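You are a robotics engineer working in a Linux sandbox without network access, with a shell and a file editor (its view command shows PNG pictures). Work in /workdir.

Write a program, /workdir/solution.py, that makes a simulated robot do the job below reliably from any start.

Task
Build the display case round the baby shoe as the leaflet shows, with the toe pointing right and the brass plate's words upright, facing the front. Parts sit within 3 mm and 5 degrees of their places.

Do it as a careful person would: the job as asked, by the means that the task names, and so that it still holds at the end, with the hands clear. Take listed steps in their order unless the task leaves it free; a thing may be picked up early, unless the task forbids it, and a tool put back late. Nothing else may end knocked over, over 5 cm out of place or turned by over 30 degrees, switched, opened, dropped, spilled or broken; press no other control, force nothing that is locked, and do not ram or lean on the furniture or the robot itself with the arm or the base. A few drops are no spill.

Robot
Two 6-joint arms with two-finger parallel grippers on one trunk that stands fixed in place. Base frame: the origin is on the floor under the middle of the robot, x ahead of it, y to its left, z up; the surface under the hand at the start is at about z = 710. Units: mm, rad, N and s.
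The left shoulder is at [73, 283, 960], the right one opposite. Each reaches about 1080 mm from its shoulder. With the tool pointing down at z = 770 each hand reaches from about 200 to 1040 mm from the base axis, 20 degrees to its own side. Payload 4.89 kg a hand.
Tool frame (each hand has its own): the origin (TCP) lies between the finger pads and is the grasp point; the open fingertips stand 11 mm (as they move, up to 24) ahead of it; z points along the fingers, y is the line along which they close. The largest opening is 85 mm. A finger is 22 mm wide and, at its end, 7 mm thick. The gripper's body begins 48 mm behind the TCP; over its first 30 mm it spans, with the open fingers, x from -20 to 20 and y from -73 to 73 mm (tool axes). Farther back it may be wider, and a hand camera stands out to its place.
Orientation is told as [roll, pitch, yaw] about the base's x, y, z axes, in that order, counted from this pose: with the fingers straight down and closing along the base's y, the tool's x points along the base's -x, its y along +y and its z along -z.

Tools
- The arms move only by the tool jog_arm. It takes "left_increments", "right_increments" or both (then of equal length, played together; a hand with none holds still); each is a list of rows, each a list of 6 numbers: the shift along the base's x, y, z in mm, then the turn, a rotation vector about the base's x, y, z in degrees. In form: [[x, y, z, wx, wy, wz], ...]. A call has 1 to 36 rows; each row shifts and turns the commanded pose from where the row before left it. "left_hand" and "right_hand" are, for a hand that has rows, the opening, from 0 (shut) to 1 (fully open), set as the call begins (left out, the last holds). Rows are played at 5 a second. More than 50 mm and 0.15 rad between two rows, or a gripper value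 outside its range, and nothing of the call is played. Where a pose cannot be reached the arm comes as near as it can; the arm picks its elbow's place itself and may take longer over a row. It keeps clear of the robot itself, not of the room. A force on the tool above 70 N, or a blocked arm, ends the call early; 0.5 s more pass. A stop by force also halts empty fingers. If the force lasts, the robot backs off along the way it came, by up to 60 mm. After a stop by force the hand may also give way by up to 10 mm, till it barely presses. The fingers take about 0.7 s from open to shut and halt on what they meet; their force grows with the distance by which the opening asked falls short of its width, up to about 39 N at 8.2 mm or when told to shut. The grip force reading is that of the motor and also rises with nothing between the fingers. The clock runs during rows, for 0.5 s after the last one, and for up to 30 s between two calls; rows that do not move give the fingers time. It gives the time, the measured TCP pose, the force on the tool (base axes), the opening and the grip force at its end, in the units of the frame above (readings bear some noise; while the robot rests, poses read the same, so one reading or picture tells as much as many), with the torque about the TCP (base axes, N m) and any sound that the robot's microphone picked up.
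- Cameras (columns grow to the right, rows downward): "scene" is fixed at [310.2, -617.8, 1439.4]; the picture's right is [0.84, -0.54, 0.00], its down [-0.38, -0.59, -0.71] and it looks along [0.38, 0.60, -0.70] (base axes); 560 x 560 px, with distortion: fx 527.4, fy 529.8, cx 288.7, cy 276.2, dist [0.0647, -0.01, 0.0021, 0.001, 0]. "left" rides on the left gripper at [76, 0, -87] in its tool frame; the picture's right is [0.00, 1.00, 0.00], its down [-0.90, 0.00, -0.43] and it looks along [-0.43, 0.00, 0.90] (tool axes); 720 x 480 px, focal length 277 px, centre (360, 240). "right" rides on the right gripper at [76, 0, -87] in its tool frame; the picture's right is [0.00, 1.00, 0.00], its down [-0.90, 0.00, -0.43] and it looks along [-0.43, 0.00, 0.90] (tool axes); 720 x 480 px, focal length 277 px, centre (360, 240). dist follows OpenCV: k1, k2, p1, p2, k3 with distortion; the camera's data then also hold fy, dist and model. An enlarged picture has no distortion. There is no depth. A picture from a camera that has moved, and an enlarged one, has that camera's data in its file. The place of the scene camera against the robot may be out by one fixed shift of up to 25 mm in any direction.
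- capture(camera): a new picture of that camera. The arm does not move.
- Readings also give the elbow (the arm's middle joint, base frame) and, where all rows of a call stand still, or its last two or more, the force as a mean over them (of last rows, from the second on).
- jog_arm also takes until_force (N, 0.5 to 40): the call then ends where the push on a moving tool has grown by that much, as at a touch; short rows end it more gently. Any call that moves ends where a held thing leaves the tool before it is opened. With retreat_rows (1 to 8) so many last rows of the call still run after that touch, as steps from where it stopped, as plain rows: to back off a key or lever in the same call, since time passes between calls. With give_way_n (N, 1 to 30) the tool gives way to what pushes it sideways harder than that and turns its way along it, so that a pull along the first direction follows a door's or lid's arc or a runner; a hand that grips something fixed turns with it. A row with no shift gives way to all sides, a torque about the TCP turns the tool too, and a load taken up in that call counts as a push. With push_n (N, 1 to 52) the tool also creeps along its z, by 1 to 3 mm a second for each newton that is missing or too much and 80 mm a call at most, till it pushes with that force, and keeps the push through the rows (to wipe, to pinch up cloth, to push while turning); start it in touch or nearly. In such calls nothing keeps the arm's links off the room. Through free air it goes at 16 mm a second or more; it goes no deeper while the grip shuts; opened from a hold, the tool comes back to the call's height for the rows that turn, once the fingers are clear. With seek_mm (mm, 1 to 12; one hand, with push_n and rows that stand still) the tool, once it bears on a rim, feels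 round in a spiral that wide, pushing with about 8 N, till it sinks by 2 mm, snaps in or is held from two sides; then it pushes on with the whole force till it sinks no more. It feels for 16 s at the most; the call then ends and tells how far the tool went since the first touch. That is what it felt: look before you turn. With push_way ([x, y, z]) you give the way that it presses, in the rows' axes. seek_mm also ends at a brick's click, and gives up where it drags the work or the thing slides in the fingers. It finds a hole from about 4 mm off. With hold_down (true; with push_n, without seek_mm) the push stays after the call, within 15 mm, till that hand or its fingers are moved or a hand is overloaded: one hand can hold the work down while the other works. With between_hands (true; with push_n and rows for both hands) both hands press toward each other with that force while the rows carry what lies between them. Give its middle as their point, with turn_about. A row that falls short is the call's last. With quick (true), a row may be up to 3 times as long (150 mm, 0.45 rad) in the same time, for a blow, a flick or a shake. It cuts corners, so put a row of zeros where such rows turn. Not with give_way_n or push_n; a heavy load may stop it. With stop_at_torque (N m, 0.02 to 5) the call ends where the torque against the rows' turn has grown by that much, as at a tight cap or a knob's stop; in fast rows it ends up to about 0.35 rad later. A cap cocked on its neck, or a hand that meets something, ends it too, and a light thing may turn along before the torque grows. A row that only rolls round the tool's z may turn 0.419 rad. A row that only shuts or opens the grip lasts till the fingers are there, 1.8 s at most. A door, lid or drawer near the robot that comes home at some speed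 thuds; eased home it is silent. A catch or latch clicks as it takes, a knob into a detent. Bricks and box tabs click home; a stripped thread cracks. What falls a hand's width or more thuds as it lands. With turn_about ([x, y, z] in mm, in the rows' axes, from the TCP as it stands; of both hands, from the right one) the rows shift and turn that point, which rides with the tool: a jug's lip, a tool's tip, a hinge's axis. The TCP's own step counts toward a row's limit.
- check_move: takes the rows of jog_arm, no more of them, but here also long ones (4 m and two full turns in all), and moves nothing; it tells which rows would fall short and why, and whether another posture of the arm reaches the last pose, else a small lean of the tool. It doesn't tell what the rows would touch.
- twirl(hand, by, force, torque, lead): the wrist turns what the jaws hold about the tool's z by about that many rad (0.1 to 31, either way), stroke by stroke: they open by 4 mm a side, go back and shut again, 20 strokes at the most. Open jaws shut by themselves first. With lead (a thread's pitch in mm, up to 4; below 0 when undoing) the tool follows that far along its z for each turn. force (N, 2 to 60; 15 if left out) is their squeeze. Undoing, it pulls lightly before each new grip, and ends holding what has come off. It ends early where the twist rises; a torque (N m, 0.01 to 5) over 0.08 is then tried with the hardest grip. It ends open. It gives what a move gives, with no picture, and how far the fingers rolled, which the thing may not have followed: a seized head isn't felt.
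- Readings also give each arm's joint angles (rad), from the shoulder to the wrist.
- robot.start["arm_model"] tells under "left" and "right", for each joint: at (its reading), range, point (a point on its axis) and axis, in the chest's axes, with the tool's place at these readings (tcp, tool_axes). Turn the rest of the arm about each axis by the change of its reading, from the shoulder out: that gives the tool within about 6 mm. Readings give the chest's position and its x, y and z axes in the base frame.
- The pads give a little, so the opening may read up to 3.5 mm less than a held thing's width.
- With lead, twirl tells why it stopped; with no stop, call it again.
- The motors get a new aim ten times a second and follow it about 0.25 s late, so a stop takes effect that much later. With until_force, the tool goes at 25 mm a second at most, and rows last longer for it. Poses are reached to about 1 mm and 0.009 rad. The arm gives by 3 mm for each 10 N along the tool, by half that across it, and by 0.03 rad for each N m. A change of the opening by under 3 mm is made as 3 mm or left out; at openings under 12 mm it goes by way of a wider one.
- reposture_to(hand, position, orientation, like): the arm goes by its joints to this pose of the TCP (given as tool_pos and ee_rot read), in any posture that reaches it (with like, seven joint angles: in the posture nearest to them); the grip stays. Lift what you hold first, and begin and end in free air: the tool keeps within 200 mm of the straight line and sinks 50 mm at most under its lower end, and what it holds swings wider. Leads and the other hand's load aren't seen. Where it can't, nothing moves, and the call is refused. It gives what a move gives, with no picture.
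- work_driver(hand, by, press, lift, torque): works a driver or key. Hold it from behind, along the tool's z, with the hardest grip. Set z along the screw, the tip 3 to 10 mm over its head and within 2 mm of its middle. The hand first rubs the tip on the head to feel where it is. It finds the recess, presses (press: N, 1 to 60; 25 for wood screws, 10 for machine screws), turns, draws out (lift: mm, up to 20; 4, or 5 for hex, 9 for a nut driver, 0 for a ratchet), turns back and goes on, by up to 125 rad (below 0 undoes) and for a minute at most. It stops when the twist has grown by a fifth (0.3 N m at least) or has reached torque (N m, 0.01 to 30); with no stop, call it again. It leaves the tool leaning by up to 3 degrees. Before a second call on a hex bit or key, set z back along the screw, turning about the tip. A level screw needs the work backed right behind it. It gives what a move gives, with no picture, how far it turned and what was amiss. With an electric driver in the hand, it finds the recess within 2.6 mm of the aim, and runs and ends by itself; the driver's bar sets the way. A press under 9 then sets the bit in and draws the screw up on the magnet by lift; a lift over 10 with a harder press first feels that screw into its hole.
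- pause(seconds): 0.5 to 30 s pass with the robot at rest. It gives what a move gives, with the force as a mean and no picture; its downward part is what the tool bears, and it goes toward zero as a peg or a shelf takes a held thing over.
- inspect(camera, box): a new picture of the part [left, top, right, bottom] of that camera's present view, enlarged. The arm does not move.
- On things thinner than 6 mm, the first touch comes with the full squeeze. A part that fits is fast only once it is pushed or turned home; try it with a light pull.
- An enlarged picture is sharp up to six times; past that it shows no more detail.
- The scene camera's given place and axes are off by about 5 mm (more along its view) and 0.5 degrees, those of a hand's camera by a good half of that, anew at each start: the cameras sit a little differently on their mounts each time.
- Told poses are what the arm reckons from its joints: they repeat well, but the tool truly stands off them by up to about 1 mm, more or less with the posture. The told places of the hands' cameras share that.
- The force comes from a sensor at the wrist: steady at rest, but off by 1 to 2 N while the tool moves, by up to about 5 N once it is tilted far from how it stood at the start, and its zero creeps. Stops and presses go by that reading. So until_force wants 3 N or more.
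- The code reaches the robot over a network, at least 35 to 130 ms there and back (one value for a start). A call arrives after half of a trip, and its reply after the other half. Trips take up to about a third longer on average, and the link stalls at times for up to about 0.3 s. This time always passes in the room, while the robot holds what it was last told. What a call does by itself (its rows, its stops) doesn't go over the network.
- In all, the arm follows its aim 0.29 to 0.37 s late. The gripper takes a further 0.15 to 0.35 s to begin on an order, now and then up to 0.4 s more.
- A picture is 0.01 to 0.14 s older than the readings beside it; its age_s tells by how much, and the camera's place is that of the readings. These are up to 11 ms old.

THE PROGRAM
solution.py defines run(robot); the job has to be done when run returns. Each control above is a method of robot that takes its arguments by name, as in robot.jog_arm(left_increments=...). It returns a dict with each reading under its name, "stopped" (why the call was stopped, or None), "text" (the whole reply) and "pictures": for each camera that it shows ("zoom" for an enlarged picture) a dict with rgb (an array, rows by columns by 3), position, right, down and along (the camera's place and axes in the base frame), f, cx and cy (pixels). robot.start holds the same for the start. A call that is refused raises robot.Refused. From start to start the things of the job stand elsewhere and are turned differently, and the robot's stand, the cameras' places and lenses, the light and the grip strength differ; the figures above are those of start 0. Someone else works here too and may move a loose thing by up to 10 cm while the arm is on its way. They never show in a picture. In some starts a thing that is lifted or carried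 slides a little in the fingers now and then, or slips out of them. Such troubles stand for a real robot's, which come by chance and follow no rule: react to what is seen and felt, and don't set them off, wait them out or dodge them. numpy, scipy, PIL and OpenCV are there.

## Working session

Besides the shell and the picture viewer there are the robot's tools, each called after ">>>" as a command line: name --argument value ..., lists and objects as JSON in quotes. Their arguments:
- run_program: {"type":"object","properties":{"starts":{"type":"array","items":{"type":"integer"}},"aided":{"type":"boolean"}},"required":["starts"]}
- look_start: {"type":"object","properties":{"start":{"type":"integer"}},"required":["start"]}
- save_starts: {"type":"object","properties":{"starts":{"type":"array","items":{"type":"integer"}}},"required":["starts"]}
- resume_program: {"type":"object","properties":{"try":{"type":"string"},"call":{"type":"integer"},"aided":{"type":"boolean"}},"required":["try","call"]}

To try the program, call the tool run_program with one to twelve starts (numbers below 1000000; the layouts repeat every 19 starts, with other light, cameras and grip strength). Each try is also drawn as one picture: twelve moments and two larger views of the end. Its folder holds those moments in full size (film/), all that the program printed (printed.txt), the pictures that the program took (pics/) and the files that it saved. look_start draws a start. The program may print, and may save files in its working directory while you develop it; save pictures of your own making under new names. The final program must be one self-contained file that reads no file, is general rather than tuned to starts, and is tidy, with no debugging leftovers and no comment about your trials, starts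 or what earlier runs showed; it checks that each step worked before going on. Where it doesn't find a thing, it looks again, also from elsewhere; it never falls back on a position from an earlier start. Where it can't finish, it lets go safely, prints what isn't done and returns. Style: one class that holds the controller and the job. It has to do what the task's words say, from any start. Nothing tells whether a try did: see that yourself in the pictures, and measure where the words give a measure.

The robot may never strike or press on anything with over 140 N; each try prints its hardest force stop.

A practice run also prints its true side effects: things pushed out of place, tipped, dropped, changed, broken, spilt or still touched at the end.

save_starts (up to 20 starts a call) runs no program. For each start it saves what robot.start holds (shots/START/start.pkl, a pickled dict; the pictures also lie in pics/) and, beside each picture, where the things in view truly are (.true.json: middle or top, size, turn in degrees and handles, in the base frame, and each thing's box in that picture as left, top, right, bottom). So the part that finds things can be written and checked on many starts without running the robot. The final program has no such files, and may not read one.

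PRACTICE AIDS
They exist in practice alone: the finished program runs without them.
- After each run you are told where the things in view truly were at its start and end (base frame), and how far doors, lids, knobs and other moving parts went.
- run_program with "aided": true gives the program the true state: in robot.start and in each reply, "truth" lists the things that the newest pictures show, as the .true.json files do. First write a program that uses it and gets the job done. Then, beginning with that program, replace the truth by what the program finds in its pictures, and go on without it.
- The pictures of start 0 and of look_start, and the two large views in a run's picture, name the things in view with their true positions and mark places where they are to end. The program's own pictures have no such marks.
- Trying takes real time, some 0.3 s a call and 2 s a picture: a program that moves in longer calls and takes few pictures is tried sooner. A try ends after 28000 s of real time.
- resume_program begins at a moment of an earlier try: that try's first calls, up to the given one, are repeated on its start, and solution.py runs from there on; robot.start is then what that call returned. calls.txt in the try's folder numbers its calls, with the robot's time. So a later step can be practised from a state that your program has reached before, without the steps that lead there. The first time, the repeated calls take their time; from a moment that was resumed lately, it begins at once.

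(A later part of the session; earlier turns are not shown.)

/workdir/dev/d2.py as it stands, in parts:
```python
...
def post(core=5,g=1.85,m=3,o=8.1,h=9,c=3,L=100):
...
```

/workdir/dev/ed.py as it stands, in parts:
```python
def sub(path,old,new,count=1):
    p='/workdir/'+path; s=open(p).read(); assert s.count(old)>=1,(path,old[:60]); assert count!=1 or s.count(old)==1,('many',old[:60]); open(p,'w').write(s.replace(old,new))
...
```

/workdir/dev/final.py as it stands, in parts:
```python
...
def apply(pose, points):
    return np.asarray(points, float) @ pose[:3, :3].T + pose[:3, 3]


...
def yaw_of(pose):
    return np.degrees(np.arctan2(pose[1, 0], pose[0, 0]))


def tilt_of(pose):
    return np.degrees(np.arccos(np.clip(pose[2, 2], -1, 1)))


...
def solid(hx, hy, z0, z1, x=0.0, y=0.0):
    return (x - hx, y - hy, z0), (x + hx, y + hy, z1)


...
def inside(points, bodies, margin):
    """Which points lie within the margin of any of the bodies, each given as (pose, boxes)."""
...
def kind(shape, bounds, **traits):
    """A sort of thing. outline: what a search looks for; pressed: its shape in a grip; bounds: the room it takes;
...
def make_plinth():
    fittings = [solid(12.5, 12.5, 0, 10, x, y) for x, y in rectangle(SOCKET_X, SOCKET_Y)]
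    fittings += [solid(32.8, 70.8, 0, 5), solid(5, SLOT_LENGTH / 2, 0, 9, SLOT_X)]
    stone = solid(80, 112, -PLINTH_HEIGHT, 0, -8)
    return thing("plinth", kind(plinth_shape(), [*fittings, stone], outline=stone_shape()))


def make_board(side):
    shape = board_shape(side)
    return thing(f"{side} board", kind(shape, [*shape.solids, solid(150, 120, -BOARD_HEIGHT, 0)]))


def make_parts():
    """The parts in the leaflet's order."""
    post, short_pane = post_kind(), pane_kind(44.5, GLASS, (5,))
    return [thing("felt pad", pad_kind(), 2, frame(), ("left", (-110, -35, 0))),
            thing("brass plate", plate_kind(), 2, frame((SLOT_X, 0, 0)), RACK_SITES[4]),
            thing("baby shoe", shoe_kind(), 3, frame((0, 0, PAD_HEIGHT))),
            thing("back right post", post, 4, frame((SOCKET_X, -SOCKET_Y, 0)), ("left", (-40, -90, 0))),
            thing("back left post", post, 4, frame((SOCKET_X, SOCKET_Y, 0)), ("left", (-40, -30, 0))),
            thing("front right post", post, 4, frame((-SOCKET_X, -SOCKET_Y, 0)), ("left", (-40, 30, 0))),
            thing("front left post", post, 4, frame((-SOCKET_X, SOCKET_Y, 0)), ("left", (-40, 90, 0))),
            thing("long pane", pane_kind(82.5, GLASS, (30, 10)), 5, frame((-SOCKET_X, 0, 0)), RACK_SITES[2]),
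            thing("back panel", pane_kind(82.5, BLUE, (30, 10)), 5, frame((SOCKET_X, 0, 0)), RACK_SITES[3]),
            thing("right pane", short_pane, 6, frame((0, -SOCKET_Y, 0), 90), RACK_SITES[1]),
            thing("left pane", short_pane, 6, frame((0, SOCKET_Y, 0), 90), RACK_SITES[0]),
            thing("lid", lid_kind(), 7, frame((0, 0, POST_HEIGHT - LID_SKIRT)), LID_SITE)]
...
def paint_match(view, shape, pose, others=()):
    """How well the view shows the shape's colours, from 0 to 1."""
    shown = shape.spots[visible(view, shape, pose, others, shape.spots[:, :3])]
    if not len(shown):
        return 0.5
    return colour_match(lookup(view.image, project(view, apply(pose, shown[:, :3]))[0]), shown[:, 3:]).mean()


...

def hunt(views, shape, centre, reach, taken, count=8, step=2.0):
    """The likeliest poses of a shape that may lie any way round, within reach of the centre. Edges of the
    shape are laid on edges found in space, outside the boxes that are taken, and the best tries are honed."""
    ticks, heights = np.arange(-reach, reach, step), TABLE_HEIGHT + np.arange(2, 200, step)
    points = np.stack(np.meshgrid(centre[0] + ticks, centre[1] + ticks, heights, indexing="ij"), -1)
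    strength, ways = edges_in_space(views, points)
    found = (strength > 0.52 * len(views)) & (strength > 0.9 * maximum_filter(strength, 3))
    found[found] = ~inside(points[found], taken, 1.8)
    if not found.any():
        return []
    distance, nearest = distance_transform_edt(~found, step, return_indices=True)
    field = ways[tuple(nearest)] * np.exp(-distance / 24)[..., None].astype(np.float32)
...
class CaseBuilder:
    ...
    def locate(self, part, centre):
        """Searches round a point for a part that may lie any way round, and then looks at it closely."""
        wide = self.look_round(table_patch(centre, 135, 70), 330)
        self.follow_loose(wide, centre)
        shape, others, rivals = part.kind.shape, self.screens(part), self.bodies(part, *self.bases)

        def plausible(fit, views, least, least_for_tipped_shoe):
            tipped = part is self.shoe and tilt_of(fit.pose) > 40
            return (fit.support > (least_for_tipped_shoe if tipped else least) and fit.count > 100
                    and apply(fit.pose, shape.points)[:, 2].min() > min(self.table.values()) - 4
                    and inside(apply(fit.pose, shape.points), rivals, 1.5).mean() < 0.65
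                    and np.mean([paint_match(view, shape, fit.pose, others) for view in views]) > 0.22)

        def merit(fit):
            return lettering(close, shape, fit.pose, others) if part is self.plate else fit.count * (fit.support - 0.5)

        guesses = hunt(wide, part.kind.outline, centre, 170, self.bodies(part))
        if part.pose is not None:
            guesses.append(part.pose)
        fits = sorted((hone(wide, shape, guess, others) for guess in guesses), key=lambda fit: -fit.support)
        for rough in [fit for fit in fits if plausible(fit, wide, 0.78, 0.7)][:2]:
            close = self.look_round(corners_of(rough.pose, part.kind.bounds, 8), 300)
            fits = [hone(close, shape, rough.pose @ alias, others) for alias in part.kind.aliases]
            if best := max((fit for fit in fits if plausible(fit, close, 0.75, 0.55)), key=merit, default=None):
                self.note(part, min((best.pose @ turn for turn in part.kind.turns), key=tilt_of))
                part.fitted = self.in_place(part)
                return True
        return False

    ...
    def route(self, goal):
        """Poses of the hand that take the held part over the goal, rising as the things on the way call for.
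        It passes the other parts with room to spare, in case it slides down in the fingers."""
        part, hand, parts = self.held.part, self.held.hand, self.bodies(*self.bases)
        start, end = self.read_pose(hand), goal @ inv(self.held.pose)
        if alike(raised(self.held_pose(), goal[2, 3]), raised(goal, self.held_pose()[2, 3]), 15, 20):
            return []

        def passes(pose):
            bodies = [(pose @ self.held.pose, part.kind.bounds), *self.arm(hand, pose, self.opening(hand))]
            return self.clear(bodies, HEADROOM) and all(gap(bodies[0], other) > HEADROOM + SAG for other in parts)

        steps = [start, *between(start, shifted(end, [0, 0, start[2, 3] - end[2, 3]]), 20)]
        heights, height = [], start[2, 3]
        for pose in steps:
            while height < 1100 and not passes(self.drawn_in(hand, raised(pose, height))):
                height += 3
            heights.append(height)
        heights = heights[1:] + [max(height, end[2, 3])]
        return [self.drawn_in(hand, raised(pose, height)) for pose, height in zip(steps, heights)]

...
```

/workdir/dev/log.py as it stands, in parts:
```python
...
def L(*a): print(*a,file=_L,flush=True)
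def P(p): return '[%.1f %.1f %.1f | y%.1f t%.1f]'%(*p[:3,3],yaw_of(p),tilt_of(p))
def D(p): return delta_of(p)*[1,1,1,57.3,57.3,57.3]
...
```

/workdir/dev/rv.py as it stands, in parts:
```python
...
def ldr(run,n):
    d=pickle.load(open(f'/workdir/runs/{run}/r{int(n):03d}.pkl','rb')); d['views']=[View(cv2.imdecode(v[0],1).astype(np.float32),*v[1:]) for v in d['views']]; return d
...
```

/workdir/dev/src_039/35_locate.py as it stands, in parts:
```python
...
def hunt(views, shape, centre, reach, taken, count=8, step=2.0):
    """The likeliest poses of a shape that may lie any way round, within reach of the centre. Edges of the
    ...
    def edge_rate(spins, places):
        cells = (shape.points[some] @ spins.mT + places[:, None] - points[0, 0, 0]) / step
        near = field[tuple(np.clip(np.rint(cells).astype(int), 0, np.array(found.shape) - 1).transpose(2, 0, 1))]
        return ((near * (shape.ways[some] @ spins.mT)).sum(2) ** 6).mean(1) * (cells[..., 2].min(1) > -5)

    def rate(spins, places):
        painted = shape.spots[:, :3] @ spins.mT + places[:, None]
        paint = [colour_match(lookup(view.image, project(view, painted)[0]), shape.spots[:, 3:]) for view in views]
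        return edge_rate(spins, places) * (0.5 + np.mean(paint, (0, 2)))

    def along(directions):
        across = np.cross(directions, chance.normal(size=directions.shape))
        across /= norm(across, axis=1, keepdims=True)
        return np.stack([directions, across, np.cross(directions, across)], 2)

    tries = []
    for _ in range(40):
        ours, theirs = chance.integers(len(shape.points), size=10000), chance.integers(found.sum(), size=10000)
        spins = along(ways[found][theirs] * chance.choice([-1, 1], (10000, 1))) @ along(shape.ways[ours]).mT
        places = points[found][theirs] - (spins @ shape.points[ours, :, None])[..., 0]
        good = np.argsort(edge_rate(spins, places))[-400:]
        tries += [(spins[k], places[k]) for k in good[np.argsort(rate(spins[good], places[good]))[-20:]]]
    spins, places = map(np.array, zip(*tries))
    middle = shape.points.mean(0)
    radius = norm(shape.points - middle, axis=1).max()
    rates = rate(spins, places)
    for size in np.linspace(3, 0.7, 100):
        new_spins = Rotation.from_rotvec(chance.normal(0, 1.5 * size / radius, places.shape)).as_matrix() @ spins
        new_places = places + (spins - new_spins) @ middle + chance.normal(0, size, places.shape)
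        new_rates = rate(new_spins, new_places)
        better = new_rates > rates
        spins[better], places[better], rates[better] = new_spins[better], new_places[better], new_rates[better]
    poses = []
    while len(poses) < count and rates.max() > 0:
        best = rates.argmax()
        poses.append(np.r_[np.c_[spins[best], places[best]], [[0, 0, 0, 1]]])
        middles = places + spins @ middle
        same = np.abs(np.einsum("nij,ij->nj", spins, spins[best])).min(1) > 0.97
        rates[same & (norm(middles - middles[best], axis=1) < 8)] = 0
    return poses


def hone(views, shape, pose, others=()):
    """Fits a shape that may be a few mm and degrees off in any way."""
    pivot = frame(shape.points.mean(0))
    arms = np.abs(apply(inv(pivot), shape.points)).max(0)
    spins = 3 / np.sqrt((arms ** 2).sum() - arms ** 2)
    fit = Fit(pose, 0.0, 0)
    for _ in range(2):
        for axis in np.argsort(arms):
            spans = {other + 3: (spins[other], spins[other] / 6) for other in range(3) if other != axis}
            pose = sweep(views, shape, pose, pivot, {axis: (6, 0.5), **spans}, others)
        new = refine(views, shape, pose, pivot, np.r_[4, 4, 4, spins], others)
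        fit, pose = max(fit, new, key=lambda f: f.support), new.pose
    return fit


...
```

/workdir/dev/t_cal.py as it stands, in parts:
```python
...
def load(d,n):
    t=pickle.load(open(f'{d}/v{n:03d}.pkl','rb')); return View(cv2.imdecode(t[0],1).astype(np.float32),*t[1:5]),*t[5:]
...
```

View /workdir/dev/a.png

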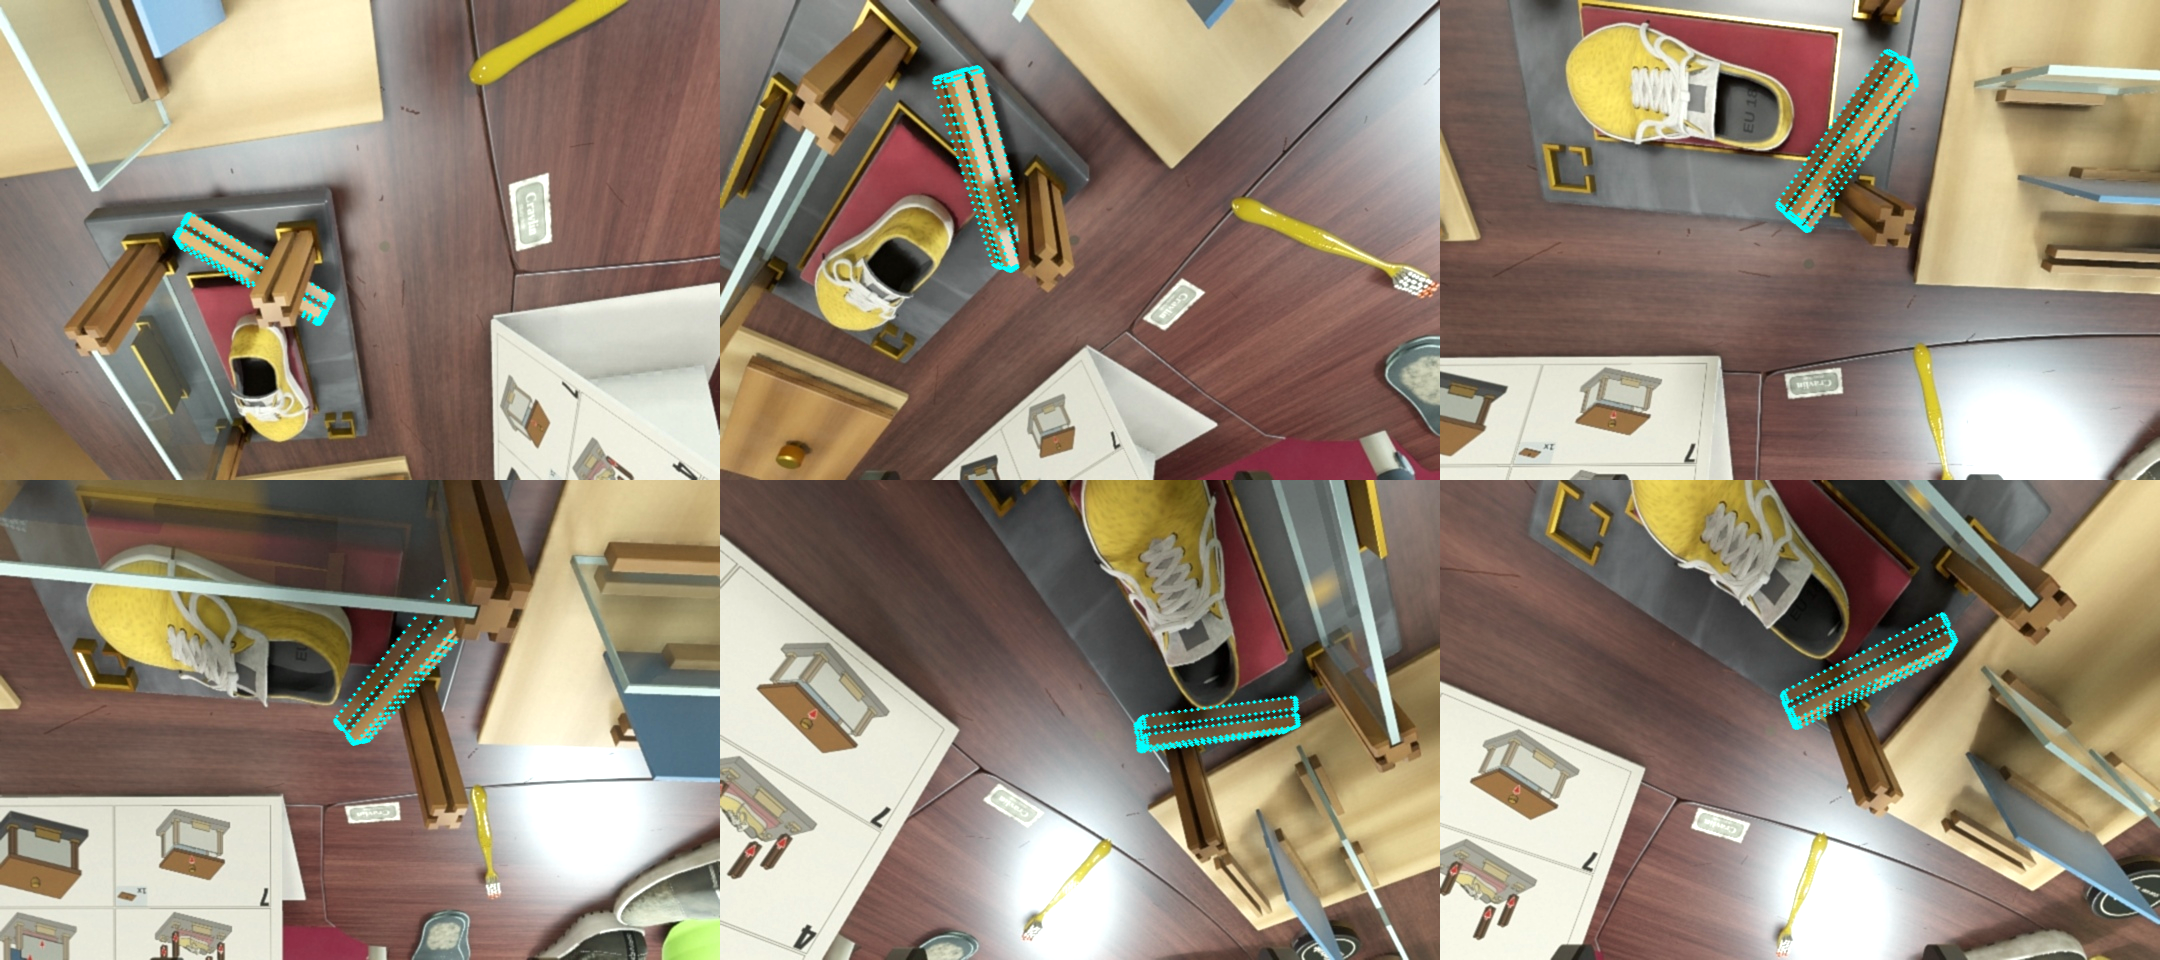

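```bash
cd /workdir/dev && cat > _t.py <<'E'
from rv import *
import time,inspect
def P(p): return '[%.1f %.1f %.1f | y%.1f t%.1f]'%(*p[:3,3],yaw_of(p),tilt_of(p))
allp={t.name:t for t in [make_plinth(),make_board('left'),make_board('right'),*make_parts()]}
src=open('/workdir/src/35_locate.py').read()
TP=pickle.load(open('_p.pkl','rb'))
src=src.replace("    tries = []\n","    tries = []; print('found',found.sum(),'near',inside(points[found],[(TP,np.array([solid(9,9,0,100)]))],3).sum(),'true',edge_rate(TP[None,:3,:3],TP[None,:3,3]),rate(TP[None,:3,:3],TP[None,:3,3]))\n")
src=src.replace("    for size in np.linspace(3","    dd=norm(places+spins@middle-apply(TP,middle),axis=1); print(np.sort(dd)[:10],rates[np.argsort(dd)[:10]],np.percentile(rates,[0,10,50,90,100]),np.percentile(edge_rate(spins,places),[0,10,50,90,100]))\n    for size in np.linspace(3")
exec(src)
for n in (190,191):
    d=ldr('038_start340',n); V=d['views']; post=allp['back left post']
    bodies=[(p,allp[k].kind.bounds) for k,p in d['things'].items()]; scr=[(p,allp[k].kind.shape.solids) for k,p in d['things'].items()]
    c=np.mean(d['points'],0); print(c,[(k,P(p)) for k,p in d['things'].items()])
    t=time.time(); G=hunt(V,post.kind.outline,c,170,bodies,16); print(n,time.time()-t)
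E
python _t.py; ls ../runs/*/r*.pkl | wc -l
```

```text
[799.95  31.86 745.  ] [('plinth', '[741.9 -50.9 735.3 | y-5.3 t0.1]'), ('left board', '[716.9 212.3 718.9 | y-1.7 t0.6]'), ('right board', '[687.4 -354.4 719.1 | y2.1 t0.6]'), ('felt pad', '[742.2 -51.3 734.5 | y-5.2 t1.6]'), ('brass plate', '[664.5 -42.7 732.6 | y-4.7 t0.0]'), ('baby shoe', '[747.4 -62.2 751.8 | y-10.4 t0.3]'), ('back right post', '[799.4 32.7 734.8 | y85.4 t6.7]'), ('front right post', '[684.0 -133.9 735.5 | y-4.7 t0.1]'), ('front left post', '[699.0 41.4 735.0 | y-5.1 t0.0]'), ('long pane', '[691.5 -46.3 734.8 | y-4.9 t0.1]'), ('back panel', '[793.2 229.1 717.8 | y-1.8 t0.5]'), ('right pane', '[740.6 152.0 718.1 | y-2.1 t0.3]'), ('left pane', '[744.6 272.2 718.0 | y-1.9 t0.2]'), ('lid', '[766.3 -352.1 724.3 | y1.8 t0.7]')]
found 25952 near 420 true [0.26] [0.3]
[ 3.78  8.33  8.5  10.62 26.25 27.15 28.31 29.28 29.34 29.44] [0.36 0.27 0.27 0.29 0.29 0.29 0.29 0.34 0.29 0.32] [0.24 0.27 0.31 0.37 0.47] [0.23 0.26 0.29 0.35 0.46]
190 10.739400148391724
[850.   0. 745.] [('plinth', '[741.9 -50.9 735.3 | y-5.3 t0.1]'), ('left board', '[716.9 212.3 718.9 | y-1.7 t0.6]'), ('right board', '[687.4 -354.4 719.1 | y2.1 t0.6]'), ('felt pad', '[742.2 -51.3 734.5 | y-5.2 t1.6]'), ('brass plate', '[664.5 -42.7 732.6 | y-4.7 t0.0]'), ('baby shoe', '[747.4 -62.2 751.8 | y-10.4 t0.3]'), ('back right post', '[799.4 32.7 734.8 | y85.4 t6.7]'), ('front right post', '[684.0 -133.9 735.5 | y-4.7 t0.1]'), ('front left post', '[699.0 41.4 735.0 | y-5.1 t0.0]'), ('long pane', '[691.5 -46.3 734.8 | y-4.9 t0.1]'), ('back panel', '[793.2 229.1 717.8 | y-1.8 t0.5]'), ('right pane', '[739.8 151.5 717.9 | y-1.7 t0.2]'), ('left pane', '[744.6 272.2 718.0 | y-1.9 t0.2]'), ('lid', '[766.3 -352.1 724.3 | y1.8 t0.7]')]
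found 28274 near 587 true [0.29] [0.35]
[1.63 1.81 4.41 4.85 4.88 5.01 5.95 6.07 6.62 7.93] [0.36 0.35 0.33 0.32 0.34 0.37 0.35 0.32 0.34 0.35] [0.29 0.32 0.35 0.41 0.59] [0.26 0.3  0.34 0.39 0.5 ]
191 11.194701671600342
1531
```

```bash
cd /workdir && cat > dev/_t2.py <<'E'
import glob,re,pickle
rows=[]
for f in sorted(glob.glob('/workdir/runs/0[23]*/log.txt')):
    run=f.split('/')[-2]
    if int(run[:3])<25: continue
    cur=None
    for l in open(f):
        if l.startswith('> find'): cur=dict(run=run,name=l[7:].rsplit(' ',1)[0],seq=[]); rows.append(cur)
        elif l.startswith('> locate') and cur: cur['seq'].append([None,None])
        elif l.startswith('  round') and cur and cur['seq'] and cur['seq'][-1][0] is None: cur['seq'][-1][0]=int(l.split('#')[1].split()[0])
        elif l.startswith('< locate') and cur: cur['seq'][-1][1]=l[9:].strip()
rows=[r for r in rows if r['seq']]
print(len(rows),sum(r['seq'][0][1] and r['seq'][0][1].startswith('True') or 0 for r in rows))
for r in rows:
    if not (r['seq'][0][1] or '').startswith('True'): print(r['run'],r['name'],[s[0] for s in r['seq']][:6],len(r['seq']),r['seq'][-1][1])
pickle.dump(rows,open('/workdir/dev/_finds.pkl','wb'))
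E
python dev/_t2.py
```

```text
509 477
025_start207 long pane [138, 140] 2 True [832.8 228.6 728.9 | y178.5 t70.5] fitted=False
025_start207 back panel [143, 145, 146, 147, 148, 151] 11 False  fitted=False
025_start207 back panel [157, 158, 159, 160, 161, 164] 11 False  fitted=False
025_start207 back panel [170, 171, 172, 173, 174, 177] 11 False  fitted=False
025_start207 back panel [183, 184, 185, 186, 187, 190] 11 False  fitted=False
025_start207 back panel [196, 197, 198, 199, 200, 203] 11 False  fitted=False
025_start207 back panel [209, 210, 211, 212, 213, 216] 11 False  fitted=False
029_start217 long pane [None] 1 None
029_start218 felt pad [28, 31, 34] 3 True [713.4 278.6 715.8 | y-178.7 t0.7] fitted=False
029_start220 right pane [212, 213, 214, 216] 4 True [783.0 -84.2 736.1 | y86.7 t1.3] fitted=False
030_start237 baby shoe [64, 67, 68, 71, 72, 74] 11 False  fitted=False
030_start237 baby shoe [80, 81, 82, 85, 86, 88] 11 False  fitted=False
030_start237 baby shoe [94, 97, 98, 101, 102, 104] 11 False  fitted=False
030_start237 baby shoe [110] 1 None
033_start255 back right post [202] 1 None
035_start314 brass plate [72, 74] 2 True [705.5 -97.1 718.6 | y-4.9 t45.6] fitted=False
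035_start315 felt pad [30, 33] 2 True [660.9 254.8 718.0 | y176.7 t1.2] fitted=False
035_start315 right pane [159, 162] 2 True [778.9 343.8 720.3 | y0.3 t5.9] fitted=False
035_start315 left pane [164, 166, 168, 169, 172, 173] 11 False  fitted=False
035_start315 long pane [237, 240, 243] 3 True [849.2 305.6 721.1 | y177.1 t26.7] fitted=False
035_start315 long pane [265] 1 None
035_start316 felt pad [47, 48, 49, 52, 55, 58] 11 False  fitted=False
035_start316 felt pad [64, 65, 66, 69, 72, 75] 11 False  fitted=False
035_start316 felt pad [82, 83, 84, 87, 90, 92] 10 True [917.3 -380.5 707.6 | y-88.5 t12.3] fitted=False
035_start316 felt pad [129, 131, 133, 134, 136, 137] 11 False  fitted=False
035_start316 felt pad [163, 165, 167, 168] 4 None
037_start333 left pane [106, 109] 2 True [773.2 -17.9 734.2 | y84.3 t0.1] fitted=True
038_start340 back right post [186, 187, 188] 3 True [799.4 32.7 734.8 | y85.4 t6.7] fitted=False
038_start340 back left post [190, 191, None] 3 None
038_start341 back left post [None] 1 None
038_start342 felt pad [154, 155, 156, 157, 159, 161] 11 False  fitted=False
038_start342 felt pad [167, 168, 169, 170, 172, 174] 8 None
```

```bash
cd /workdir/dev && cat > _t.py <<'E'
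from rv import *
import time,multiprocessing as mp
def P(p): return '[%.1f %.1f %.1f | y%.1f t%.1f]'%(*p[:3,3],yaw_of(p),tilt_of(p))
allp={t.name:t for t in [make_plinth(),make_board('left'),make_board('right'),*make_parts()]}
src=open('/workdir/src/35_locate.py').read()
a=src.index("    poses = []\n    while len(poses)"); b=src.index("def hone")
src=src[:a]+'''    poses, middles, elsewhere = [], places + spins @ middle, rates.copy()
    for pool in [rates] * count + [elsewhere] * count:
        if pool.max() > 0:
            best = pool.argmax()
            poses.append(np.r_[np.c_[spins[best], places[best]], [[0, 0, 0, 1]]])
            apart = norm(middles - middles[best], axis=1)
            same = np.abs(np.einsum("nij,ij->nj", spins, spins[best])).min(1) > 0.97
            rates[same & (apart < 8)] = elsewhere[apart < 25] = 0
    return poses


'''+src[b:]
exec(src)
def one(c):
    run,n,name=c; d=ldr(run,n); V=d['views']; part=allp[name]
    T={k:p for k,p in d['things'].items() if k!=name}
    bodies=[(p,allp[k].kind.bounds) for k,p in T.items()]; scr=[(p,allp[k].kind.shape.solids) for k,p in T.items()]
    riv=[(p,allp[k].kind.bounds) for k,p in T.items() if allp[k].place is not None]
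    G=hunt(V,part.kind.outline,np.mean(d['points'],0),170,bodies); out=[f'{c} {len(G)}']; t=time.time()
    for k,g in enumerate(G):
        f=hone(V,part.kind.shape,g,scr); ins=inside(apply(f.pose,part.kind.shape.points),riv,1.5).mean()
        if f.support>0.72 and f.count>100 and ins<0.65: out.append(f'   {k} {P(f.pose)} s{f.support:.2f} n{f.count} p{np.mean([paint_match(v,part.kind.shape,f.pose,scr) for v in V]):.2f} in{ins:.2f}')
    out[0]+=f' {time.time()-t:.0f}s'
    return '\n'.join(out)
C=[('038_start340',190,'back left post'),('038_start340',191,'back left post'),('038_start340',186,'back left post'),('029_start220',212,'right pane'),('030_start237',64,'baby shoe'),('035_start314',72,'brass plate'),('035_start315',159,'right pane'),('035_start315',164,'left pane'),('035_start315',237,'long pane'),('025_start207',138,'long pane'),('025_start207',143,'back panel'),('037_start333',106,'left pane')]
with mp.Pool(2) as p:
    for r in p.imap(one,C): print(r,flush=True)
E
OMP_NUM_THREADS=1 python _t.py
```

```text
('038_start340', 190, 'back left post') 16 14s
   4 [802.7 32.6 717.8 | y55.9 t6.8] s0.72 n356 p0.47 in0.48
   9 [809.2 -4.1 764.4 | y-138.9 t100.6] s0.92 n1260 p0.65 in0.01
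('038_start340', 191, 'back left post') 14 14s
   7 [796.9 33.1 727.7 | y143.8 t6.3] s0.72 n580 p0.61 in0.52
   10 [809.1 -4.1 764.2 | y-138.5 t100.3] s0.93 n1606 p0.67 in0.01
('038_start340', 186, 'back left post') 16 17s
('029_start220', 212, 'right pane') 16 14s
   13 [871.5 -36.6 739.3 | y176.9 t19.1] s0.86 n409 p0.50 in0.38
('030_start237', 64, 'baby shoe') 16 10s
   0 [781.3 -102.9 733.7 | y144.1 t84.0] s0.78 n891 p0.59 in0.00
   1 [781.0 -103.0 734.0 | y146.0 t84.6] s0.78 n890 p0.61 in0.00
('035_start314', 72, 'brass plate') 16 7s
   10 [669.0 -209.8 711.5 | y-120.5 t89.1] s0.93 n432 p0.54 in0.00
   11 [728.3 -128.8 754.4 | y-4.8 t167.4] s0.78 n392 p0.50 in0.20
   13 [711.7 -245.9 717.0 | y83.1 t78.9] s0.76 n398 p0.20 in0.00
('035_start315', 159, 'right pane') 16 17s
   0 [779.8 223.7 720.1 | y-179.8 t5.8] s0.88 n1509 p0.50 in0.00
   1 [779.2 343.7 720.3 | y0.2 t5.9] s0.88 n1379 p0.50 in0.00
   11 [950.8 317.1 737.9 | y0.2 t43.1] s0.74 n695 p0.50 in0.32
('035_start315', 164, 'left pane') 16 16s
   0 [780.0 223.7 720.2 | y-179.7 t6.0] s0.84 n1303 p0.50 in0.00
   7 [774.3 268.8 774.4 | y0.6 t90.6] s0.76 n1298 p0.50 in0.00
('035_start315', 237, 'long pane') 16 21s
   0 [845.6 305.6 721.2 | y177.5 t29.4] s0.80 n1609 p0.50 in0.09
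   1 [897.6 302.9 817.3 | y177.3 t149.9] s0.78 n2111 p0.50 in0.05
   2 [887.4 304.1 707.9 | y-3.0 t3.7] s0.80 n616 p0.50 in0.13
   3 [897.6 304.0 818.5 | y177.1 t174.6] s0.92 n1252 p0.50 in0.04
   5 [845.7 306.3 721.3 | y177.4 t29.3] s0.81 n1615 p0.50 in0.09
   6 [789.3 312.0 719.9 | y-2.9 t5.7] s0.72 n1807 p0.50 in0.00
('025_start207', 138, 'long pane') 16 23s
   0 [739.3 231.2 761.7 | y-1.5 t109.1] s0.84 n2159 p0.50 in0.02
   1 [739.8 254.0 760.8 | y-176.2 t109.9] s0.75 n2147 p0.50 in0.01
   2 [833.2 250.7 728.2 | y-176.6 t70.7] s0.75 n2146 p0.50 in0.01
   7 [832.8 228.9 729.2 | y178.5 t70.9] s0.84 n2159 p0.50 in0.02
('025_start207', 143, 'back panel') 16 15s
   9 [731.2 236.1 816.8 | y178.6 t173.8] s0.73 n1208 p0.51 in0.16
('037_start333', 106, 'left pane') 16 12s
   0 [773.5 -14.1 734.1 | y84.3 t2.1] s0.90 n470 p0.50 in0.62
   1 [773.2 -17.6 734.3 | y84.4 t0.1] s0.96 n507 p0.50 in0.62
   2 [758.2 -16.3 734.2 | y84.8 t0.5] s0.82 n942 p0.50 in0.38
   3 [776.0 -17.9 734.3 | y-95.7 t0.1] s0.93 n497 p0.50 in0.62
   7 [713.1 -10.2 788.0 | y-95.3 t90.4] s0.81 n985 p0.50 in0.29
```

```bash
cd /workdir/dev && cat > _e.py <<'E'
from ed import *
sub('src/35_locate.py','''def hunt(views, shape, centre, reach, taken, count=8, step=2.0):
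    """The likeliest poses of a shape that may lie any way round, within reach of the centre. Edges of the
    shape are laid on edges found in space, outside the boxes that are taken, and the best tries are honed."""
''','''def hunt(views, shape, centre, reach, taken, scattered, count=8, step=2.0):
    """The likeliest poses of a shape that may lie any way round, within reach of the centre, and so many scattered
    ones more. Its edges are laid on edges found in space, outside the boxes that are taken; the best are honed."""
''')
sub('src/35_locate.py','''    poses = []
    while len(poses) < count and rates.max() > 0:
        best = rates.argmax()
        poses.append(np.r_[np.c_[spins[best], places[best]], [[0, 0, 0, 1]]])
        middles = places + spins @ middle
        same = np.abs(np.einsum("nij,ij->nj", spins, spins[best])).min(1) > 0.97
        rates[same & (norm(middles - middles[best], axis=1) < 8)] = 0
''','''    poses, middles, elsewhere = [], places + spins @ middle, rates.copy()
    for pool in [rates] * count + [elsewhere] * scattered:
        if pool.max() > 0:
            best = pool.argmax()
            poses.append(np.r_[np.c_[spins[best], places[best]], [[0, 0, 0, 1]]])
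            apart = norm(middles - middles[best], axis=1)
            same = np.abs(np.einsum("nij,ij->nj", spins, spins[best])).min(1) > 0.97
            rates[same & (apart < 8)] = elsewhere[apart < 25] = 0
''')
sub('src/50_find.py','''        """Searches round a point for a part that may lie any way round, and then looks at it closely."""
''','''        """Searches round a point for a part that may lie any way round, and then looks at it closely.
        A post takes more guesses, for the likeliest ones gather round the other posts."""
''')
sub('src/50_find.py','''        guesses = hunt(wide, part.kind.outline, centre, 170, self.bodies(part))
''','''        scattered = 8 if part.kind is self.posts[0].kind else 0
        guesses = hunt(wide, part.kind.outline, centre, 170, self.bodies(part), scattered)
''')
sub('src/55_plan.py','''        """Poses of the hand that take the held part over the goal, rising as the things on the way call for.
        It passes the other parts with room to spare, in case it slides down in the fingers."""
''','''        """Poses of the hand that take the held part over the goal, unless it is there, rising as the things on the
        way call for. It passes the other parts with room to spare, in case it slides down in the fingers."""
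''')
E
python _e.py && ./mk.sh; cd ..; awk 'length>120{print FILENAME": "FNR}' dev/final.py; grep -c "< insert False" runs/03[4789]*/log.txt | grep -v ":0"; grep -B12 "< insert False" runs/039*/log.txt | cut -c1-230 | head -120
```

```text
1763 dev/final.py
runs/034_start302/log.txt:1
runs/034_start308/log.txt:1
runs/034_start311/log.txt:1
runs/037_start335/log.txt:1
runs/038_start337/log.txt:1
runs/038_start340/log.txt:2
runs/038_start341/log.txt:2
runs/038_start342/log.txt:1
runs/038_start346/log.txt:1
runs/038_start347/log.txt:2
runs/039_start350/log.txt:1
runs/039_start350/log.txt-  #114 ok  plinth s=0.96 n=377 p=0.78 [699.0 -190.3 734.2 | y-14.7 t0.1] [ 0.3 -1.1  0.  -0.  -0.1  0.4]
runs/039_start350/log.txt-  guides r s=0.96 n=287 [ 0.08  0.02 -0.03  0.01]
runs/039_start350/log.txt-  #115 ok  plinth s=0.97 n=416 p=0.86 [699.5 -188.6 733.8 | y-15.1 t0.2] [-0.   1.7 -0.3 -0.1  0.  -0.3]
runs/039_start350/log.txt-  guides l s=0.94 n=176 [ 0.49 -0.46  0.   -0.23]
runs/039_start350/log.txt-  #116 ok  back panel s=0.97 n=370 p=0.76 [748.2 -201.8 853.4 | y-15.8 t0.6] [ 0.9  0.4 -0.4  0.2 -0.4 -0.7]
runs/039_start350/log.txt-> insert c365
runs/039_start350/log.txt-    c366 t=714 l d=[  0.52   1.63 -14.98] at [756.0 -172.7 922.9 | y-104.4 t26.7] F [-0.2, -1.1, 0.2] w 2.9 
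runs/039_start350/log.txt-    c368 t=717 l d=[-0.39 -0.26 -3.7 ] at [755.9 -172.7 923.7 | y-104.4 t26.7] F [0.4, -1.8, -0.1] w 2.9 
runs/039_start350/log.txt-  hover miss [0.39 0.16 0.7 ]
runs/039_start350/log.txt-    c369 t=720 l d=[ 0.   0.  -6.5] at [755.3 -172.0 917.2 | y-104.4 t26.7] F [0.3, -1.6, 0.4] w 2.9 
runs/039_start350/log.txt-    c370 t=722 l d=[ 0.74  2.7  -0.01] at [755.5 -170.0 917.1 | y-104.4 t26.7] F [0.0, -1.5, 0.7] w 2.9 
runs/039_start350/log.txt-    c371 t=724 l d=[ 0.  0. -6.] at [755.7 -170.1 913.1 | y-104.4 t27.6] F [-0.3, -1.8, 0.5] w 2.9 STOP row 8 (left hand): touch
runs/039_start350/log.txt:< insert False [-0.73  0.4  96.21]
```

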